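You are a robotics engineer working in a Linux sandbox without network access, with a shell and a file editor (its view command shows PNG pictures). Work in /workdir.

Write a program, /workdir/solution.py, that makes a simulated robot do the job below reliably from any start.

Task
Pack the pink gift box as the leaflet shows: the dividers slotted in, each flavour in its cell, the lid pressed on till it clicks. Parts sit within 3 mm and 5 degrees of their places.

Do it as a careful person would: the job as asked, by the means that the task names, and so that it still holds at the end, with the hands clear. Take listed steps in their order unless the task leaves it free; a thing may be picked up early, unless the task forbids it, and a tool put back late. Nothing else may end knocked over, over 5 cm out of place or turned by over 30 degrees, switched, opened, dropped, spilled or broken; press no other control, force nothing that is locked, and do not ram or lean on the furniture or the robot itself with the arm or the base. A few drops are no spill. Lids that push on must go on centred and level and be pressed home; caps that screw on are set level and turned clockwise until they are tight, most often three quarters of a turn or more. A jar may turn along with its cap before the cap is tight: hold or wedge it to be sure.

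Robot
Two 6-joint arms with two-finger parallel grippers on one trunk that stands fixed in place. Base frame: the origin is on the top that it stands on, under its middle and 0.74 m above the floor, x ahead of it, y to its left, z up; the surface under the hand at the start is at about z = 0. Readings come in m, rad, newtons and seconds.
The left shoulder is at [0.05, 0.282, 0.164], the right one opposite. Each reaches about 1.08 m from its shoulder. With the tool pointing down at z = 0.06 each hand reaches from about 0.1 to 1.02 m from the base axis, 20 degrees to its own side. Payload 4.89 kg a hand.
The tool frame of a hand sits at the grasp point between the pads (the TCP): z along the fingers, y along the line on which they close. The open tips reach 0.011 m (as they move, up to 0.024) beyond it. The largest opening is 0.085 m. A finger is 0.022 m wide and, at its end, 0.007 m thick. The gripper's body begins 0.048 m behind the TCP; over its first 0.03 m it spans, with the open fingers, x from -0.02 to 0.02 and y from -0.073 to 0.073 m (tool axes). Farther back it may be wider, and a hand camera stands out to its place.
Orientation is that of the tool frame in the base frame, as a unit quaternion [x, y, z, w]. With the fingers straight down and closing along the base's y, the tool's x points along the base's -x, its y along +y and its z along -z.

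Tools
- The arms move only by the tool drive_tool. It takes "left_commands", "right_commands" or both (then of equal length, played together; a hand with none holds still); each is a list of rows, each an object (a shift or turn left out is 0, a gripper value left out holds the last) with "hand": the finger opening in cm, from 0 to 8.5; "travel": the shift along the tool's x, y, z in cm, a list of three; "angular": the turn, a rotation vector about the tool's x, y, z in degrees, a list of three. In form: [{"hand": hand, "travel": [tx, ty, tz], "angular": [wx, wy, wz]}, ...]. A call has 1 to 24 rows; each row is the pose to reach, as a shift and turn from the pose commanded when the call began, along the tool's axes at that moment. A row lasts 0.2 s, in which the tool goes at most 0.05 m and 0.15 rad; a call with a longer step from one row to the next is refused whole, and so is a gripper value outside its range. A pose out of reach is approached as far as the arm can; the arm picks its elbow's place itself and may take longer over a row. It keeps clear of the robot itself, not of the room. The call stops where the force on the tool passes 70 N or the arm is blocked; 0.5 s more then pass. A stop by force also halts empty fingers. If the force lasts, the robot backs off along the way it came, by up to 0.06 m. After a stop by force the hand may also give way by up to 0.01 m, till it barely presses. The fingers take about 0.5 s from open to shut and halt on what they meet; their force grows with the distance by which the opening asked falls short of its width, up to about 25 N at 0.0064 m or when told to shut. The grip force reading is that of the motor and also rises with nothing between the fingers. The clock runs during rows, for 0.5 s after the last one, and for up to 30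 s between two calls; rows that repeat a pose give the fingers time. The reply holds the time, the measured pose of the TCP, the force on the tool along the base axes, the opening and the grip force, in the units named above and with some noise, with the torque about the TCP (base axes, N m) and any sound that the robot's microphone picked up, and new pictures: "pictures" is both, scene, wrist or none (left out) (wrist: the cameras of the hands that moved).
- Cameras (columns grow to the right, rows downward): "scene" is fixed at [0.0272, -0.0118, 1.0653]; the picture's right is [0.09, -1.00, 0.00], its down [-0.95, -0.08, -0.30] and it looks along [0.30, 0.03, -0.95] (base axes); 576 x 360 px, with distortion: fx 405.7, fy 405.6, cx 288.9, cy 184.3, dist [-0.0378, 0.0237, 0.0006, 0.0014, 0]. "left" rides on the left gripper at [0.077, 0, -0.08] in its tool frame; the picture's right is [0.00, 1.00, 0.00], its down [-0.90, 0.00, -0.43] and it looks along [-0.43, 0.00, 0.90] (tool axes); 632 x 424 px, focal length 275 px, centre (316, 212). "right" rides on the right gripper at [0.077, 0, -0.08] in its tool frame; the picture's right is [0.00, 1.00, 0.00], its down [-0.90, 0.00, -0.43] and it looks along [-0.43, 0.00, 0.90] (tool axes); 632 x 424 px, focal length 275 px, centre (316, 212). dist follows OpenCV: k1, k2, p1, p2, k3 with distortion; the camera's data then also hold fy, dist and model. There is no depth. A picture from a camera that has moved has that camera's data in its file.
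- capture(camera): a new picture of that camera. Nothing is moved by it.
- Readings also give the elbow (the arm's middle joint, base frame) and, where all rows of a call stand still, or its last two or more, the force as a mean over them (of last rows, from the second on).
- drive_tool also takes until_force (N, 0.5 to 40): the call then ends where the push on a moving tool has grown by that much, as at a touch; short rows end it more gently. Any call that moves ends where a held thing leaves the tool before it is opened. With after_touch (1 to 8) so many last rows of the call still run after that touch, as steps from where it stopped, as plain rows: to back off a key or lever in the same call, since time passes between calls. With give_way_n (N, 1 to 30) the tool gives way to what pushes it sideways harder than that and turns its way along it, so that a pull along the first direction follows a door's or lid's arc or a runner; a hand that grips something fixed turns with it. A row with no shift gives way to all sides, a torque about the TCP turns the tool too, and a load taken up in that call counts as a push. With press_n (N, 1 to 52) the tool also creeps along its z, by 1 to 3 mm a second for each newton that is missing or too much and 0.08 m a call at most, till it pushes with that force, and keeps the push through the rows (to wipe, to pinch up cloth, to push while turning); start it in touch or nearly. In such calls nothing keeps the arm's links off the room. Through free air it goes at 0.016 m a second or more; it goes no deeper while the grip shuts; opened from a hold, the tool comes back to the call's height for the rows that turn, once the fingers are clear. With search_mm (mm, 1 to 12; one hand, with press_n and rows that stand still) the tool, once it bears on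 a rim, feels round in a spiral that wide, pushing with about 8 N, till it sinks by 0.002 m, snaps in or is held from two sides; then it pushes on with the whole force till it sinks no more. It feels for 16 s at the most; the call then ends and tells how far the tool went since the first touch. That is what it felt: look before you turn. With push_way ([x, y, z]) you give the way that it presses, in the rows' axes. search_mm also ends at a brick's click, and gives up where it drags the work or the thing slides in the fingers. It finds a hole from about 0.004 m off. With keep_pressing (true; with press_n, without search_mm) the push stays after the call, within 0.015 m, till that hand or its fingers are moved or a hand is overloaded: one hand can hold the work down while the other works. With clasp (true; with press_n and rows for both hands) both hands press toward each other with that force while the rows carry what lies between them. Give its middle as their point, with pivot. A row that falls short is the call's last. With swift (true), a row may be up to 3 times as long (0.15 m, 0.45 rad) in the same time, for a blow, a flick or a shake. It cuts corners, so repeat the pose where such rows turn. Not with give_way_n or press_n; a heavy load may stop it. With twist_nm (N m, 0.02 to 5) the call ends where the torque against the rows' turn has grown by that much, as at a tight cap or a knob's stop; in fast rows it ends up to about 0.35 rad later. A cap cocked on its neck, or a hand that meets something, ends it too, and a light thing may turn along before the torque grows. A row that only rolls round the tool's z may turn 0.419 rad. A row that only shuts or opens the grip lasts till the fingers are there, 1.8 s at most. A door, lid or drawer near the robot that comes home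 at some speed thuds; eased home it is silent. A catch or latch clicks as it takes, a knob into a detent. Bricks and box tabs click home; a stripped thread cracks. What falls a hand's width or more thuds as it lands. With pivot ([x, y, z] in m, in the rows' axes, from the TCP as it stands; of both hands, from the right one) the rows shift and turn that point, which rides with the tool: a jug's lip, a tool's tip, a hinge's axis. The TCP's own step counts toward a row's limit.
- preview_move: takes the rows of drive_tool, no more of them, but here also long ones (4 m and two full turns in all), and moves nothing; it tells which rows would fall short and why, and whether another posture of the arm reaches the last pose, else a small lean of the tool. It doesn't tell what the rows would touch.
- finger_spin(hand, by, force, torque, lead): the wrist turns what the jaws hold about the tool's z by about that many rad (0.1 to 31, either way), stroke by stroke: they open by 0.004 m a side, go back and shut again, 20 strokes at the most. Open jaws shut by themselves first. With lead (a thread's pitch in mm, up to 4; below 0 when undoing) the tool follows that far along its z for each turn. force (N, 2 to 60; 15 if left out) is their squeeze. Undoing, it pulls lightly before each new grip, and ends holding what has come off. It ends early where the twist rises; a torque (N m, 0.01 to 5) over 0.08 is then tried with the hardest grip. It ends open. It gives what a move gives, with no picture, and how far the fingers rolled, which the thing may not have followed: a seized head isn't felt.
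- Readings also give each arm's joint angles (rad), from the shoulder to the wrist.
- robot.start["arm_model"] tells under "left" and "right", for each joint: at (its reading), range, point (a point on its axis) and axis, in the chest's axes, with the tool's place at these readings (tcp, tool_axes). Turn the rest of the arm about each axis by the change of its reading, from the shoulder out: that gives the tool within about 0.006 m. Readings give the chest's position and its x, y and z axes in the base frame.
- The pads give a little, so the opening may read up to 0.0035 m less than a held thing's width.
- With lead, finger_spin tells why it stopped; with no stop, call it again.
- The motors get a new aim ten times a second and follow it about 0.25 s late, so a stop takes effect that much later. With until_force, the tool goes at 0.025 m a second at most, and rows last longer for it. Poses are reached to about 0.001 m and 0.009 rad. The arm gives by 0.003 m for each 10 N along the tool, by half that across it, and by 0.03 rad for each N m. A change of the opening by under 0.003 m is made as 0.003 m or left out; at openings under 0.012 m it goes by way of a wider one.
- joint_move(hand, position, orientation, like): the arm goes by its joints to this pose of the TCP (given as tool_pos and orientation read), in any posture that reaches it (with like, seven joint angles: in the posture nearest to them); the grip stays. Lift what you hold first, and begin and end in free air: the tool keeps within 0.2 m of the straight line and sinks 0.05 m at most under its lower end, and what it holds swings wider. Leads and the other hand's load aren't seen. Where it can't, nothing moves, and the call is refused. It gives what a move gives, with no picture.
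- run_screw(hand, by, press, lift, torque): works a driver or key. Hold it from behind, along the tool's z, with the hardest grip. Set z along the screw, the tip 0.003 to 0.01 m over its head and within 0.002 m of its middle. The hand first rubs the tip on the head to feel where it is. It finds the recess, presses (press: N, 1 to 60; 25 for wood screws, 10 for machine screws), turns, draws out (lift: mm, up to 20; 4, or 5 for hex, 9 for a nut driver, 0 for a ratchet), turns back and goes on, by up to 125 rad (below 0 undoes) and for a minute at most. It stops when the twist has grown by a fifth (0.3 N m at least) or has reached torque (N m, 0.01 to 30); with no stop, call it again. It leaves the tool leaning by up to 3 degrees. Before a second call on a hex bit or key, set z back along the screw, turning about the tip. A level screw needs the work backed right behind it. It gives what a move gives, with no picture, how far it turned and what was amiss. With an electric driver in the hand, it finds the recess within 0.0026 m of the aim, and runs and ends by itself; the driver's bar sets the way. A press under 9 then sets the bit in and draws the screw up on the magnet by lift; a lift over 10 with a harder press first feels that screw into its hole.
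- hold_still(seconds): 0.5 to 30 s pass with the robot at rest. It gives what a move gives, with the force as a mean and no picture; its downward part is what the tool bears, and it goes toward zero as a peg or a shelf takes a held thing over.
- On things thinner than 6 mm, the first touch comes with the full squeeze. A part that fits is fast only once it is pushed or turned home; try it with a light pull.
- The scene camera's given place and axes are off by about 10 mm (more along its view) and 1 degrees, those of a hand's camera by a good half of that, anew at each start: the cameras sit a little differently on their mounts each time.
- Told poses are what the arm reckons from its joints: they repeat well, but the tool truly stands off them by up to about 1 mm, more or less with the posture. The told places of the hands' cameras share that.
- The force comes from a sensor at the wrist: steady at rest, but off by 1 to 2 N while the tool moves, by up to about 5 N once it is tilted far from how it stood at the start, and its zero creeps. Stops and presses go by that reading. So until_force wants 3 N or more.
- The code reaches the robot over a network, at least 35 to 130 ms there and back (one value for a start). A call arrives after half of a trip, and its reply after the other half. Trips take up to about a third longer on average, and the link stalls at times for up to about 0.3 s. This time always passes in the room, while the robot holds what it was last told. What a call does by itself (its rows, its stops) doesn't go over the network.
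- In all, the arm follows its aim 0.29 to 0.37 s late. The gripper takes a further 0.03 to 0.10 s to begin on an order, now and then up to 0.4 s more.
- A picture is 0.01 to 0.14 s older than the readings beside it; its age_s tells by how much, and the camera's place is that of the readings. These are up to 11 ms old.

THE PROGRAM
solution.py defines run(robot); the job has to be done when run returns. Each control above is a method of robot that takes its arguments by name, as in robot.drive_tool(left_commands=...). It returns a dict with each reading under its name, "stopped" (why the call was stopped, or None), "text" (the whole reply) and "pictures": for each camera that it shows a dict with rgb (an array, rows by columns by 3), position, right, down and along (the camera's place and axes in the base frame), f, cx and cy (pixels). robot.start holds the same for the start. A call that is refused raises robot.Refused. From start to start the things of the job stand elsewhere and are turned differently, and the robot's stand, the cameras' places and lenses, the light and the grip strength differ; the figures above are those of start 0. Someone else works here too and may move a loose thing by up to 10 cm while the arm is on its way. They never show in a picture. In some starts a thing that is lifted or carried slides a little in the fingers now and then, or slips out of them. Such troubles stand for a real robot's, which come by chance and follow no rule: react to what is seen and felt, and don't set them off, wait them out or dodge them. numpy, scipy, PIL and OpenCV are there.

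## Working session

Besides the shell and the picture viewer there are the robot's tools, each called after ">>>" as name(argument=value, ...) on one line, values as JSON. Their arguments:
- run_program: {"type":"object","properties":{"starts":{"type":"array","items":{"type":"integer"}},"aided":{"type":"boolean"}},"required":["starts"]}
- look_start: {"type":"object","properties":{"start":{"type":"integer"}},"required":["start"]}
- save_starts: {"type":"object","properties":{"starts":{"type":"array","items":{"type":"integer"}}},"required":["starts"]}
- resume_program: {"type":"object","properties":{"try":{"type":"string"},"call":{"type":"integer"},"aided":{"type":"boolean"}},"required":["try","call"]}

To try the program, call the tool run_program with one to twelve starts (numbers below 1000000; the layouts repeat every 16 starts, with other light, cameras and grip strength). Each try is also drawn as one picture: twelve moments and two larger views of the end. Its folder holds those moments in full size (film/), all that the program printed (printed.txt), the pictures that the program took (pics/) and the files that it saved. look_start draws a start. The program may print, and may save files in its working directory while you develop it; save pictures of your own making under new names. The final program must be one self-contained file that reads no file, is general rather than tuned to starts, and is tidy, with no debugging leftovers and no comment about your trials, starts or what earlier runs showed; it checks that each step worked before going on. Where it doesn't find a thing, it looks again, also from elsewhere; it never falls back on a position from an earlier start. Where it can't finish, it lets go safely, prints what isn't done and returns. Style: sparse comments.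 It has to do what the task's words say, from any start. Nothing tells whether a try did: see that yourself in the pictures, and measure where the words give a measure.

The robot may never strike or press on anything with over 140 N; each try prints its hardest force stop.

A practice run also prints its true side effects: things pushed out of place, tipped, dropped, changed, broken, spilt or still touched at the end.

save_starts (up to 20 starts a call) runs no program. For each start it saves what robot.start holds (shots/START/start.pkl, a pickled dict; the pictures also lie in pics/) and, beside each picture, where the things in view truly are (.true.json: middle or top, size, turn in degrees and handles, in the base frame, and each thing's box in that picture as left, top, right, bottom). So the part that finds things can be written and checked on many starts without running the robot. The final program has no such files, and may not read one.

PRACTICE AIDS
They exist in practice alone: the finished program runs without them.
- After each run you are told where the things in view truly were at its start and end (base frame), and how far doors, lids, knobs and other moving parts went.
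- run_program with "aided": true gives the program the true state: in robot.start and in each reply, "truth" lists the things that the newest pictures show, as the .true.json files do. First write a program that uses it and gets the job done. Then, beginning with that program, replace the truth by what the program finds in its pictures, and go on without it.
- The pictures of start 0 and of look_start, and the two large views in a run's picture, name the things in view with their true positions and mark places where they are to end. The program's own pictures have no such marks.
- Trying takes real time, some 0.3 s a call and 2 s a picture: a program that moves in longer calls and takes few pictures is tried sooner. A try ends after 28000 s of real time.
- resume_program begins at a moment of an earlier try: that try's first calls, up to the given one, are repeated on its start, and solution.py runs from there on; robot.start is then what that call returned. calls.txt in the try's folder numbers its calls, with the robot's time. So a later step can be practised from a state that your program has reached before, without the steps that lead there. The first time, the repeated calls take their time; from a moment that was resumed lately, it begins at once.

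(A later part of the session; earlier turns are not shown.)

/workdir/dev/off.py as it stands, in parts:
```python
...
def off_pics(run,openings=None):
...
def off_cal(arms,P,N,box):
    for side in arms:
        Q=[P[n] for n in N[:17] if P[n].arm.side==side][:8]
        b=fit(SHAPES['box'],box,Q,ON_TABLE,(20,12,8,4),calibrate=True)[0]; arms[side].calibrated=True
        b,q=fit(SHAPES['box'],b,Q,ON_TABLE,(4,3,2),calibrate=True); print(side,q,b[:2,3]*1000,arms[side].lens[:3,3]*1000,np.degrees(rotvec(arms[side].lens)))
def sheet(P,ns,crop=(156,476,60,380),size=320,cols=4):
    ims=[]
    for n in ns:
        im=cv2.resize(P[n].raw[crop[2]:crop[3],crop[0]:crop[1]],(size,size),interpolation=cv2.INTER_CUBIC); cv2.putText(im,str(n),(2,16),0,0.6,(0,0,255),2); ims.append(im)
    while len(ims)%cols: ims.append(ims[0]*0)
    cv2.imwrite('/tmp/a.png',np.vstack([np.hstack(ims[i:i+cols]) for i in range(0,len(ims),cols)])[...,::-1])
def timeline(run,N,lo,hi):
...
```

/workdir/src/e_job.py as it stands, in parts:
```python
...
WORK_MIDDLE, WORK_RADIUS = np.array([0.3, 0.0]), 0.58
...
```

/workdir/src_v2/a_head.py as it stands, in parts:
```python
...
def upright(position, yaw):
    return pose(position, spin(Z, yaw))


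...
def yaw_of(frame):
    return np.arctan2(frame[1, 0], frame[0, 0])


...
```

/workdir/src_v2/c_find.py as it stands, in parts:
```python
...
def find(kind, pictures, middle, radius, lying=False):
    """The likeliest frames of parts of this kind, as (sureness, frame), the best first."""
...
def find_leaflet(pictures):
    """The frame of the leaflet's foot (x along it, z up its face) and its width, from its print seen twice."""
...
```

```bash
cd /workdir && cat src/c_find.py
```

```text
# ---------------------------------------------------------------- finding

CELL = 0.002


def plan_view(pictures, evidence, height, middle, radius):
    """The pictures' mean evidence on a level square; rows run along y and columns along x."""
    steps = np.arange(-round(radius / CELL), round(radius / CELL) + 1) * CELL
    points = np.stack(np.broadcast_arrays(middle[0] + steps, middle[1] + steps[:, None], height), -1)
    total, count = np.zeros((2, len(steps), len(steps)), np.float32)
    for picture in pictures:
        pixels = picture.project(points)
        seen = sample(picture.open_view(), pixels) > 0.99
        total += seen * sample(evidence(picture), pixels)
        count += seen
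    return np.where(count > 0, total / np.maximum(count, 1), np.nan)


def evidence_for(stuff):
    return Picture.brightness if stuff == "white" else lambda picture: picture.colour(stuff)


def bar_score(view, length, width):
    """How well a solid bar along the columns stands out at each cell; the view holds evidence and where it is known."""
    third, across = round(length / 3 / CELL), round((width / 2 + 0.005) / CELL)
    core, strip = (cv2.blur(view, (third | 1, rows | 1)) for rows in (round(0.7 * width / CELL), 3))
    known = (core[..., 1] > 0.5) & (strip[..., 1] > 0.5)
    core, strip = (mean[..., 0] / np.maximum(mean[..., 1], 0.01) for mean in (core, strip))
    ridge = known * (core - np.maximum(np.roll(strip, across, 0), np.roll(strip, -across, 0)))
    parts = np.array([np.roll(ridge, third * k, 1) for k in range(-2, 3)])
    return (parts[1:4].min(0) + parts[1:4].mean(0) - np.maximum(parts[::4].max(0), 0)) / 2


def rim_score(view, length, width):
    steps = np.abs(np.arange(-50, 51) * CELL)
    beyond = np.maximum(steps - length / 2, steps[:, None] - width / 2)
    rim, around = np.abs(beyond + 0.007) < 0.004, np.abs(beyond - 0.011) < 0.004
    return cv2.filter2D(view[..., 0], -1, (rim / rim.sum() - around / around.sum()).astype(np.float32))


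def bars(plan, middle, length, width, most, scoring=bar_score):
    """The places (x, y, yaw) where the plan view best shows an oblong of this size."""
    view, centre = np.dstack([np.nan_to_num(plan), np.isfinite(plan)]).astype(np.float32), (len(plan) - 1) / 2
    peaks = []
    for yaw in np.linspace(0, np.pi, 36, endpoint=False):
        warp = cv2.getRotationMatrix2D((centre, centre), np.degrees(yaw), 1)
        score = scoring(cv2.warpAffine(view, warp, plan.shape), length, width)
        for row, column in np.argwhere((score > 0.05) & (score == cv2.dilate(score, np.ones((9, 15))))):
            place = middle[:2] + spin(Z, yaw)[:2, :2] @ [column - centre, row - centre] * CELL
            peaks.append((score[row, column], *place, yaw))
    best = []
    for peak in sorted(peaks, reverse=True):
        if len(best) < most and all(np.hypot(peak[1] - other[1], peak[2] - other[2]) > max(0.025, length / 4) for other in best):
            best.append(peak)
    bars.last = best  #DBG
    return [peak[1:] for peak in best]


def is_lying(frame):
    return bool(abs(frame[2, 1]) > 0.6)


def likeness(shape, frame, pictures, covers=no_covers):
    """How well the colours inside the shape's outline agree with it; a lying cracker hides its filling."""
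    shares = {}
    for picture in pictures:
        pixels, stuff = picture.faces(shape, frame, picture.open_view(covers(picture)))
        for name in set(stuff) - set(FLAVOURS if is_lying(frame) else shape.unchecked):
            shares.setdefault(name, []).extend(sample(picture.colour(name), pixels[stuff == name]).ravel())
    return min((np.mean(values) for values in shares.values()), default=0.0)


def match(shape, frame, pictures, slack, covers=no_covers):
    """How sure it is, from 0 to 1, that the shape is near the frame, and its fitted frame."""
    frame, quality = fit(shape, frame, pictures, slack, covers=covers)
    match.last = quality, likeness(shape, frame, pictures, covers)  #DBG
    return quality * ramp(likeness(shape, frame, pictures, covers), 0.15, 0.6), frame


def best_match(shape, starts, pictures, slack, covers=no_covers):
    """The best match from several starts, with a leaning to the first."""
    found = [match(shape, start, pictures, slack, covers) for start in starts]
    return max(found, key=lambda item: item[0] - np.dot(gap(item[1], starts[0]), (6, 0.1)))


def is_askew(frame):
    return np.abs(frame[2, :3]).max() < 0.997 or frame[2, 3] > 0.014


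def match_loose(kind, frame, pictures, along=(0,), askew=False):
    """Matches a part that rests somewhere, from starts shifted along it."""
    shape, slack = SHAPES[kind], (0.01, 0.01, 0.004, 0.01, 0.05, 0.1)
    if askew:
        slack = 0.01, 0.01, 0.01, 0.15, 0.15, 0.15
    elif kind == "lid":
        slack = 0.01, 0.01, 0, 0, 0, 0.1
    elif is_lying(frame):
        slack = 0.01, 0.002, 0.01, 0.02, 0.1, 0.02
    elif kind in FLAVOURS:
        shape, slack = shape.above(0.02), (0.01, 0.01, 0.003, 0.01, 0.01, 0.1)
    sure, frame = best_match(shape, [frame @ shift(step) for step in along], pictures, slack)
    return sure, resting(shape, frame, 0.0)


def resting(shape, frame, ground):
    """The frame, lifted as far as the shape would reach into the ground."""
    return shift(z=max(0, ground - min(frame[2, 3], *apply(frame, shape.corners)[:, 2]))) @ frame


def match_seated(kind, seat, pictures):
    """Matches a part that was set in: down in its seat, or caught on the way there."""
    shape, hidden = SHAPES[kind], 0.047 if kind in FLAVOURS else 0.036
    sure, frame = match(shape.above(hidden), seat, pictures, (0.003, 0.003, 0.0005, 0.01, 0.005, 0.05))
    found, centre = [(sure + 0.06, frame)], shift(*shape.middle)
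    for high, pitch in itertools.product((0.004, 0.008, 0.016, 0.028, 0.04), (0, 0.25, -0.25, 0.5, -0.5) if kind in FLAVOURS else (0,)):
        start = seat @ shift(z=high) @ centre @ turn(Y, pitch) @ inverse(centre)
        sure, frame = match(shape.above(hidden - high), start, pictures, (0.003, 0.003, 0.004, 0.02, 0.1, 0.05))
        heights = apply(inverse(seat) @ frame, shape.corners)[:, 2]
        if heights.mean() - shape.middle[2] > 0.0035 and heights.min() > shape.corners[:, 2].min() - 0.002:
            found.append((sure, frame))
    match_seated.last = found  #DBG
    return ranked(found)[0]


def match_face(frame, pictures):
    """Matches a lying cracker, in the plane where the mottling of its upper face agrees between two pictures."""
    side, steps = np.sign(frame[2, 1]), np.linspace(-0.018, 0.018, 24)
    shape = Shape([biscuit(side)])
    face = shift(*shape.middle + side * shape.size[1] / 2 * Y)
    grid = np.stack(np.broadcast_arrays(steps, 0.0, steps[:, None]), -1)
    mottling = [picture.rgb[..., 1] - cv2.GaussianBlur(picture.rgb[..., 1], (0, 0), 6) for picture in pictures]

    def plane(change):
        return frame @ face @ nudge(np.array([0, change[0], 0, change[1], 0, change[2]]))

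    def agreement(change):
        first, second = (sample(image, picture.project(apply(plane(change), grid))).ravel()
                         for image, picture in zip(mottling, pictures))
        return unit(first - first.mean()) @ unit(second - second.mean())

    best = max(itertools.product(np.linspace(-0.02, 0.02, 17), *[np.linspace(-0.4, 0.4, 5)] * 2), key=agreement)
    for scale in 0.6 ** np.arange(7):
        best = max(best + scale * np.array(list(itertools.product((0, -1, 1), repeat=3))) * (0.0015, 0.12, 0.12), key=agreement)
    match_face.last = agreement(best)  #DBG
    starts = [plane(best) @ shift(x, 0, z) @ inverse(face) for x, z in itertools.product((0, -0.008, 0.008), repeat=2)]
    sure, fitted = best_match(shape, starts, pictures, (0.01, 0, 0.01, 0, 0.1, 0))
    colours = [sample(picture.rgb, picture.project(apply(fitted @ face, grid))) for picture in pictures]
    hue = np.median(cv2.cvtColor(np.vstack(colours), cv2.COLOR_RGB2HSV)[..., 0])
    return min(1, 1.3 * sure) * ramp(agreement(best), 0.4, 0.7) * ramp(hue, RACK_HUE, RACK_HUE + 3), fitted


def sagged(shape, frame, picture):
    """The frame of a held divider, pitched so that the top of its near end lies where the picture shows it."""
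    side = np.sign(apply(inverse(frame), picture.camera[:3, 3])[0])
    end = shift(side * shape.size[0] / 2)
    frames = [frame @ end @ turn(Y, -side * pitch) @ inverse(end) for pitch in np.arange(-0.1, 0.18, 0.004)]
    crease = apply(end, np.linspace((0, -0.002, shape.top), (0, 0.002, shape.top), 9))
    shade = np.log(0.02 + sample(picture.rgb[..., 2], picture.project(np.array([apply(each, crease) for each in frames]))).mean(1))
    steps = shade[6:] - shade[:-6]
    best = frames[3 + steps.argmax()]
    sagged.last = steps.max(), -0.1 + 0.004 * (3 + steps.argmax())  #DBG
    return best if steps.max() > 0.04 and gap(frame, best)[1] > 0.026 else frame


def middle_of(kind, frame):
    return apply(frame, SHAPES[kind].middle)


def overlap(kind, a, b):
    """Whether two frames would put parts of this kind into each other."""
    spine = apply(inverse(a) @ b, np.linspace(-0.5, 0.5, 9)[:, None] * X * BULK[kind] + SHAPES[kind].middle)
    return (np.abs(spine - SHAPES[kind].middle) < np.add(BULK[kind], 0.016) / 2).all(1).any()


def find(kind, pictures, middle, radius, lying=False):
    """The likeliest frames of parts of this kind, as (sureness, frame), the best first."""
    shape = SHAPES[kind]
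    length, thick = shape.size[:2]
    if lying:
        stuff, width, height = shape.stuff[0], shape.top, thick
        rests = [turn(Z, flip) @ shift(0, width / 2, thick / 2) @ turn(X, np.pi / 2) for flip in (0, np.pi)]
    else:
        foot = 0.008 if kind in FLAVOURS else 0
        stuff, width, height = shape.stuff[-2], 0.012 if foot else thick, shape.top + foot
        rests = [shift(z=foot)]
    places = bars(plan_view(pictures, evidence_for(stuff), height, middle, radius), middle, length, width, 8)
    found = [match_loose(kind, upright((x, y, 0), yaw) @ rest, pictures) for x, y, yaw in places for rest in rests]
    return distinct(kind, found)


def find_tumbled(kind, pictures, middle, radius):
    """Like find, for a part that may have come to rest aslant or on top of something."""
    shape, found = SHAPES[kind], []
    length, thick, tall = shape.size
    for roll, lift in itertools.product(np.linspace(0, np.pi / 2, 1 if kind == "lid" else 5), (0.004, 0.022, 0.042)):
        width, height = np.abs(spin(X, roll)[1:, 1:]) @ (thick, tall)
        level = lift + shape.top - tall + height / 2
        if roll:
            evidence, seen_at = Picture.baked if kind in FLAVOURS else evidence_for(kind), level + thick / 2
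        else:
            evidence, seen_at, width = evidence_for(shape.stuff[-2]), level + tall / 2, min(thick, 0.012)
        rolls = {roll, -roll} | ({np.pi - roll, roll - np.pi} if roll > 1 and kind not in FLAVOURS else set())
        pitches = (0, 0.03 / length, -0.03 / length) if roll in (0, np.pi / 2) else (0,)
        for x, y, yaw in bars(plan_view(pictures, evidence, seen_at, middle, radius), middle, length, width, 3):
            for pitch, rolled in itertools.product(pitches, rolls):
                start = upright((x, y, level), yaw) @ turn(Y, pitch) @ turn(X, rolled) @ shift(*-shape.middle)
                found.append(match_loose(kind, start, pictures, askew=True))
    found = [match_loose(kind, frame, pictures, askew=True) for _, frame in ranked(found)[:30]]
    return distinct(kind, [(0.92 * sure, frame) for sure, frame in found])


def ranked(found):
    return sorted(found, key=lambda item: -item[0])


def distinct(kind, found):
    best = []
    for sure, frame in ranked(found):
        if not any(overlap(kind, frame, other) for _, other in best):
            best.append((sure, frame))
    return best


def find_leaflet(pictures):
    """The frame of the leaflet's foot (x along it, z up its face) and its width, from its print seen twice."""
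    finder, marks = cv2.SIFT_create(1200), []
    for picture in pictures:
        grey = np.clip(picture.rgb.mean(2) * 190, 0, 255).astype(np.uint8)
        spots, traits = finder.detectAndCompute(grey, picture.open_view().astype(np.uint8))
        if len(spots) > 1:
            marks.append((picture.camera[:3, 3], unit(picture.rays(np.array([spot.pt for spot in spots]))), traits))
    points = [np.zeros((0, 3))]
    for (eye_a, rays_a, traits_a), (eye_b, rays_b, traits_b) in itertools.combinations(marks, 2):
        pairs = np.array([(first.queryIdx, first.trainIdx) for first, second in cv2.BFMatcher().knnMatch(traits_a, traits_b, 2)
                          if first.distance < 0.8 * second.distance], int).reshape(-1, 2)
        a, b = rays_a[pairs[:, 0]], rays_b[pairs[:, 1]]
        across = np.cross(a, b)
        on_a, on_b = (eye + ray * (np.sum(np.cross(eye_b - eye_a, other) * across, 1) / (norm(across) ** 2 + 1e-9))[:, None]
                      for eye, ray, other in ((eye_a, a, b), (eye_b, b, a)))
        points.append(on_a[(norm(on_a - on_b) < 0.003) & (norm(across) > 0.12) & (on_a[:, 2] > 0.02) & (on_a[:, 2] < 0.28)])
    points = np.vstack(points)
    best = np.zeros((0, 3)), None
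    for three in points[np.random.default_rng(0).integers(len(points), size=(1500, 3))] if len(points) else ():
        normal = unit(np.cross(three[1] - three[0], three[2] - three[0]))
        on = points[np.abs((points - three[0]) @ normal) < 0.004]
        if 0.2 < abs(normal[2]) < 0.8 and np.sum(on[:, 2] > 0.075) > np.sum(best[0][:, 2] > 0.075):
            best = on, normal * np.sign(normal[2])
    on, normal = best
    find_leaflet.last = len(on), np.sum(on[:, 2] > 0.075), len(points)  #DBG
    if np.sum(on[:, 2] > 0.075) < 8:
        return None
    along = unit(np.cross(Z, normal))
    up = np.cross(normal, along)
    ends = np.percentile(on[on[:, 2] > 0.075] @ along, [1, 99])
    foot = on.mean(0) - up * on[:, 2].mean() / up[2] + along * (ends.mean() - on.mean(0) @ along)
    return pose(foot, np.c_[along, -normal, up]), ends[1] - ends[0]
```

```bash
cd /workdir && cat src/a_head.py src/b_shapes.py; cat dev/v.py; cat dev/wrap.py; cat build.sh
```

```text
"""Packs the pink gift box: teal divider, white dividers, crackers by flavour, lid."""
import collections
import copy
import itertools

import cv2
import numpy as np
from scipy import ndimage
from scipy.spatial.transform import Rotation

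X, Y, Z = np.eye(3)


class Trouble(Exception):
    """A step could not be done."""


def spin(axis, angle):
    return Rotation.from_rotvec(np.asarray(axis, float) * angle).as_matrix()


def pose(position=(0, 0, 0), axes=np.eye(3)):
    out = np.eye(4)
    out[:3, :3], out[:3, 3] = axes, position
    return out


def shift(x=0.0, y=0.0, z=0.0):
    return pose((x, y, z))


def turn(axis, angle):
    return pose(axes=spin(axis, angle))


def upright(position, yaw):
    return pose(position, spin(Z, yaw))


def pointing_down(position, yaw, lean=0.0):
    return upright(position, yaw) @ turn(Y, np.pi + lean)


def inverse(frame):
    return pose(-frame[:3, :3].T @ frame[:3, 3], frame[:3, :3].T)


def apply(frame, points):
    return np.asarray(points) @ frame[:3, :3].T + frame[:3, 3]


def yaw_of(frame):
    return np.arctan2(frame[1, 0], frame[0, 0])


def rotvec(frame):
    return Rotation.from_matrix(frame[:3, :3]).as_rotvec()


def norm(vectors):
    return np.linalg.norm(vectors, axis=-1)


def unit(vectors):
    return vectors / np.maximum(norm(vectors), 1e-12)[..., None]


def gap(a, b):
    """Distance and angle between two frames."""
    return norm(a[:3, 3] - b[:3, 3]), norm(rotvec(inverse(a) @ b))


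def blend(a, b, share):
    return pose(a[:3, 3] + share * (b[:3, 3] - a[:3, 3]), a[:3, :3] @ spin(rotvec(inverse(a) @ b), share))


# ---------------------------------------------------------------- the parts

def corners(low, high):
    return np.array(list(itertools.product(*zip(low, high))))


def slab(length, width, bottom, top, stuff, x=0.0, y=0.0):
    return (x - length / 2, y - width / 2, bottom), (x + length / 2, y + width / 2, top), stuff


class Shape:
    """A part as a union of blocks; x runs along it and z points up from the middle of its foot.

    creased lists the axes whose faces stand out from their neighbours when they are uppermost.
    """

    def __init__(self, blocks, spacing=0.003, creased=()):
        self.creased, self.hidden, self.unchecked = creased, -1.0, ()
        self.low, self.high = (np.array([item[i] for item in blocks]) for i in (0, 1))
        names = [item[2] for item in blocks]
        self.stuff = np.array(names + [""])
        self.rank = np.array([len(names) - names.index(name) for name in names] + [0])
        self.size = self.high.max(0) - self.low.min(0)
        self.top = self.high[:, 2].max()
        self.corners = corners(self.low.min(0), self.high.max(0))
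        self.middle = self.corners.mean(0)
        points, tangents = [], []
        for low, high, name in zip(self.low, self.high, names):
            for a, b in itertools.combinations(corners(low, high), 2):
                along, length = unit(b - a), norm(b - a)
                if np.count_nonzero(along) == 1 and length > 0.004 and name not in FLAVOURS:
                    count, inset = max(6, round(length / spacing)), min(0.003, 0.35 * length) * along
                    points += list(np.linspace(a + inset, b - inset, count))
                    tangents += [along] * count
        self.points, self.tangents = np.array(points), np.array(tangents)

    def above(self, height):
        """The shape without what a rack or the box hides."""
        part, kept = copy.copy(self), self.points[:, 2] > height
        part.points, part.tangents, part.hidden = self.points[kept], self.tangents[kept], height
        return part

    def in_hand(self):
        """The shape from close by, where creases are faint and a filling glares; a biscuit's ends count most."""
        part = copy.copy(self)
        part.creased, part.unchecked = (), FLAVOURS
        if "biscuit" in self.stuff:
            kept = (self.tangents[:, 1] != 0) | (np.arange(len(self.points)) % 4 == 0)
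            part.points, part.tangents = self.points[kept], self.tangents[kept]
        return part

    def cast(self, eye, rays):
        """The first block that each ray meets (-1 for none), the axis of the face it meets, and how far off."""
        rays = np.where(np.abs(rays) < 1e-9, 1e-9, rays)[:, None]
        first, second = (self.low - eye) / rays, (self.high - eye) / rays
        entry = np.minimum(first, second)
        far = np.where((entry.max(2) < np.maximum(first, second).min(2)) & (entry.max(2) > 0), entry.max(2), np.inf)
        hit, rows = far.argmin(1), np.arange(len(far))
        return np.where(np.isfinite(far.min(1)), hit, -1), entry[rows, hit].argmax(1), far.min(1)


def biscuit(side):
    return slab(0.0587, 0.0048, 0.0014, 0.0601, "biscuit", y=side * 0.0079)


def cracker(flavour):
    filling = [slab(0.0566 - 2 * a, 0.011, 0.002 + b, 0.0586 - b, flavour) for a, b in ((0, 0.006), (0.002, 0.002), (0.006, 0))]
    return Shape([biscuit(-1), biscuit(1)] + filling, creased=(0, 2))


def gift_box(stuff):
    return Shape([slab(0.156, 0.1151, 0.042, 0.045, stuff), slab(0.1641, 0.1231, 0.0321, 0.0328, stuff),
                  slab(0.1537, 0.1127, 0, 0.042, stuff)], spacing=0.005)


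DIVIDERS, FLAVOURS = ("teal", "white"), ("pandan", "vanilla", "chocolate")
SHAPES = {
    "box": gift_box("pink"),
    "box under lid": gift_box("pale pink"),
    "teal": Shape([slab(0.1075, 0.0093, 0, 0.0184, "teal"), slab(0.0245, 0.0093, 0.017, 0.0392, "teal")]
                  + [slab(0.029, 0.0093, 0.017, 0.0392, "teal", side * 0.03925) for side in (-1, 1)]),
    "white": Shape([slab(0.1485, 0.0098, 0.02, 0.0392, "white")]
                   + [slab(0.0685, 0.0098, 0, 0.022, "white", side * 0.04) for side in (-1, 1)], creased=(0, 1, 2)),
    "lid": Shape([slab(0.0583, 0.0113, 0.0406, 0.0623, "pink")], spacing=0.002),
    **{flavour: cracker(flavour) for flavour in FLAVOURS}}
BULK = {"box": (0.164, 0.123, 0.046), "teal": (0.108, 0.01, 0.04), "white": (0.149, 0.01, 0.04),
        "lid": (0.163, 0.122, 0.04), **dict.fromkeys(FLAVOURS, (0.061, 0.022, 0.061))}


def symmetries(kind):
    """The turns that leave a part as it is."""
    centre = shift(*SHAPES[kind].middle)
    return [centre @ turn(Y, quarter * np.pi / 2) @ turn(Z, flip) @ inverse(centre)
            for quarter in range(4 if kind in FLAVOURS else 1) for flip in (0, np.pi)]


# The leaflet's steps, each with the part's place in the box's frame.
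FLOOR, RIM, LID_SEAT = 0.004, 0.046, 0.034
FROM_ABOVE = (("vanilla", "chocolate"), ("chocolate", "pandan"), ("pandan", "vanilla"))
STEPS = ([("teal", upright((0, 0, FLOOR), np.pi / 2))]
         + [("white", shift(0, side * 0.0185, FLOOR)) for side in (-1, 1)]
         + [(flavour, shift(0.0765 * (row.index(flavour) - 0.5), 0.037 * (1 - number), FLOOR))
            for flavour in FLAVOURS for number, row in enumerate(FROM_ABOVE) if flavour in row]
         + [("lid", shift(z=LID_SEAT))])


import sys,types,time; sys.path.insert(0,'/workdir/dev')
from data import *
import os
for f in ['a_head','b_shapes','c_see','c_find','d_arm','e_job']:
    if os.path.exists(f'/workdir/src/{f}.py'): exec(compile(open(f'/workdir/src/{f}.py').read(),f,'exec'))
np.set_printoptions(precision=2,suppress=True,linewidth=160)
def tframe(t): return upright([*t['centre'][:2],t['foot_top_z'][0]],np.radians(t['yaw']))
def pics(s,cal=None,log=None):
    L,T=log or load(s); arms={}
    for k in('left','right'):
        Ms=[inverse(l['tool'])@told_camera(l['pic']) for l in L if l['side']==k]
        M=pose(np.mean([m[:3,3] for m in Ms],0),Rotation.from_matrix([m[:3,:3] for m in Ms]).mean().as_matrix())
        arms[k]=types.SimpleNamespace(mount=M,lens=np.eye(4),calibrated=False,side=k)
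    if cal:
        for k in arms: arms[k].lens=cal[s,k][0]; arms[k].calibrated=True
    P=[]
    for l in L:
        p=Picture(arms[l['side']],l['pic'],l['opening']); p.name=l['name']; p.raw=l['pic']['rgb']; P.append(p)
    return arms,P,T
def draw(p,items,k=2,mask=True):
    im=cv2.resize(p.raw,None,fx=k,fy=k,interpolation=cv2.INTER_CUBIC)
    m=p.open_view()
    if mask:
        for c in cv2.findContours(cv2.resize(m,None,fx=k,fy=k).astype(np.uint8),cv2.RETR_LIST,cv2.CHAIN_APPROX_NONE)[0]: cv2.polylines(im,[c],True,(0,160,255),1)
    for sh,F in items:
        for px in p.edges(sh,F,m)[1]: cv2.circle(im,tuple((((px+0.5)*k-0.5)*16).round().astype(int)),16,(0,0,255),-1,cv2.LINE_AA,4)
    return im
def kind(t):
    n=t['name']
    for k,w in (('box','pink gift'),('teal','teal'),('white','white div'),('lid','clear gift'),*((f,f) for f in FLAVOURS)):
        if w in n: return k
def run_pics(d):
    L=pickle.load(open(f'/workdir/runs/{d}/log.pkl','rb')); P=[]
    for l in L:
        a=types.SimpleNamespace(mount=l['mount'],lens=l['final'][l['side']],calibrated=True,side=l['side'])
        p=Picture(a,l['pic'],l['opening']); p.raw=l['pic']['rgb']; p.log=l; p.name=l['name']; P.append(p)
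    return P
def show_fit(p,k=3,crop=None):
    """draws the last fit's found edge points for a one-picture fit"""
    im=cv2.resize(p.raw,None,fx=k,fy=k,interpolation=cv2.INTER_CUBIC)
    found,r,clear=fit.last[:3]; pts,px,nm,_=found[0]
    P=lambda q:tuple((((q+0.5)*k-0.5)*16).round().astype(int))
    for q,n,e,c in zip(px,nm,r,clear):
        cv2.circle(im,P(q+e*n),20,(0,0,255),-1,cv2.LINE_AA,4)
        if c>0.15: cv2.circle(im,P(q),16,(0,255,0) if c>0.4 else (255,255,0),-1,cv2.LINE_AA,4)
    return im[crop[2]*k:crop[3]*k,crop[0]*k:crop[1]*k] if crop else im


import pickle, sys, traceback, time
np.set_printoptions(precision=2, suppress=True, linewidth=200, legacy='1.25')
LOG = []
_run = run
class Spy:
    def __init__(s, r): s.r = r; s.start = r.start; s.Refused = r.Refused; s.n = 0
    def __getattr__(s, k):
        f = getattr(s.r, k)
        def g(**kw):
            rep = f(**kw); s.n += 1; s.last = rep
            odd = [(a, b) for a, b in rep.items() if not a.startswith(('left', 'right', 'chest', 'pictures', 'truth', 'text', 'stopped', 'taken', 'head', 'stops so')) and a != 't']
            if odd and k != 'preview_move': print('  ODD', s.n, k, str(odd)[:400])
            return rep
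        return g
_look = Arm.look
def look(self):
    p = _look(self); rep = self.robot.last; j = JOB[0]
    LOG.append(dict(side=self.side, pic=rep['pictures'][self.side], opening=self.opening, truth=rep.get('truth'), lens=self.lens.copy(), mount=self.mount.copy(),
                    box=j.box, held=j.held, packed=dict(j.packed), loose={k: list(v) for k, v in j.loose.items()}, leaflet=j.behind, aims=[a.aim for a in j.arms], call=self.robot.n, name=sys._getframe(1).f_code.co_name))
    print('[%d/%d]' % (len(LOG) - 1, self.robot.n), end=' ')
    return p
Arm.look = look
JOB = []
_init = Job.__init__
def init(self, robot): JOB.append(self); _init(self, robot)
Job.__init__ = init
def run(robot):
    out = sys.stdout; sys.stdout = open('out.txt', 'w', buffering=1); t0 = time.time()
    try: _run(Spy(robot))
    except BaseException: traceback.print_exc(file=sys.stdout)
    print('END cpu %.0f real %.0f' % (time.process_time(), time.time() - t0))
    for l in LOG: l['final'] = {a.side: a.lens for a in JOB[0].arms}
    pickle.dump(LOG, open('log.pkl', 'wb'))
    sys.stdout = out
    print(''.join(open('out.txt').readlines()[-3:])[-400:])
#!/bin/bash
cd /workdir
if [ "$1" = final ]; then cat src/a_head.py src/b_shapes.py src/c_see.py src/c_find.py src/d_arm.py src/e_job.py | grep -v '#DBG$' > solution.py
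else cat src/a_head.py src/b_shapes.py src/c_see.py src/c_find.py src/d_arm.py src/e_job.py dev/wrap.py > solution.py; fi
python -m py_compile solution.py && wc -l solution.py
```

```bash
cd /workdir/dev && cat > k60.py <<'EOF'
from off import *
run='032_start76'
arms,P,N=off_pics(run)
print(N[:20],N[-30:])
off_cal(arms,P,N,upright((0.316,0.074,0),np.pi/2))
Q=[P[n] for n in N[:17]]
print([(n,P[n].arm.side) for n in N[:17]])
for sel in (Q[:4],Q[:4]+Q[8:12]):
    l=find_leaflet(sel); print(l[0][:3,3]*1000,l[0][:3,0],l[0][:3,2],l[1],find_leaflet.last)
ov=Q[:4]+Q[8:12]
for s,f in find('lid',ov,WORK_MIDDLE,WORK_RADIUS): print(round(s,2),f[:3,3]*1000,np.degrees(yaw_of(f)))
timeline(run,N,N[-32],N[-1])
sheet(P,N[-20:],crop=(104,528,0,424),size=300,cols=5)
EOF
python k60.py
```

```text
[8, 12, 15, 19, 22, 26, 30, 33, 41, 44, 48, 51, 57, 60, 64, 67, 75, 79, 90, 93] [485, 488, 497, 499, 514, 517, 523, 527, 530, 537, 540, 543, 546, 549, 554, 557, 560, 565, 568, 571, 574, 577, 580, 584, 589, 592, 598, 601, 604, 607]
left 0.9765433401020608 [316.68  73.08] [-1.71  0.18 -5.52] [ 0.62 -0.25  0.12]
right 0.9960216858261968 [316.09  75.22] [-2.4   4.24 11.1 ] [-0.18 -0.02  0.24]
[(8, 'left'), (12, 'left'), (15, 'left'), (19, 'left'), (22, 'left'), (26, 'left'), (30, 'left'), (33, 'left'), (41, 'right'), (44, 'right'), (48, 'right'), (51, 'right'), (57, 'right'), (60, 'right'), (64, 'right'), (67, 'right'), (75, 'right')]
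[440.58  68.67   0.  ] [-0. -1.  0.] [ 0.5  -0.    0.87] 0.37614558007551246 (105, np.int64(70), 141)
[427.05  32.44   0.  ] [ 0. -1.  0.] [0.48 0.   0.87] 0.32541467040535377 (253, np.int64(205), 862)
0.73 [ 491.82 -293.33    0.  ] 161.29070073556898
0.1 [454.88  70.29   0.  ] 77.84400133250718
0.06 [658.12 168.23   0.  ] 147.33573131846288
[472/426] 1.4 [475/429] 5.0 4.7 1.4 4.9 3.0 [485/438] 1.4 [488/441] 1.7 4.3 1.4 1.3 1.4 2.2 [497/450] 2.8 [499/452] 2.4 2.3 2.4 2.4 2.3 2.4 2.3 2.3 2.4 1.3 1.4 1.3 1.4 [514/466] 1.3 [517/469] 4.6 1.5 3.9 [523/475] 4.5 [527/478] 3.4 [530/481] 5.0 0.9 1.6 3.0 [537/488] 5.0 [540/491] 2.6 [543/494] 3.0 [546/497] 3.0 [549/500] 5.2 1.3 [554/504] 3.0 [557/507] 2.8 [560/510] 4.8 2.5 [565/515] 4.6 [568/518] 4.2 [571/521] 2.3 [574/524] 3.9 [577/527] 2.7 [580/530] 3.8 [584/533] 5.5 1.8 [589/538] 1.4 [592/541] 4.9 2.4 2.3 [598/547] 4.2 [601/550] 2.0 [604/553] 2.6 [607/556] 4.9 1.2
```

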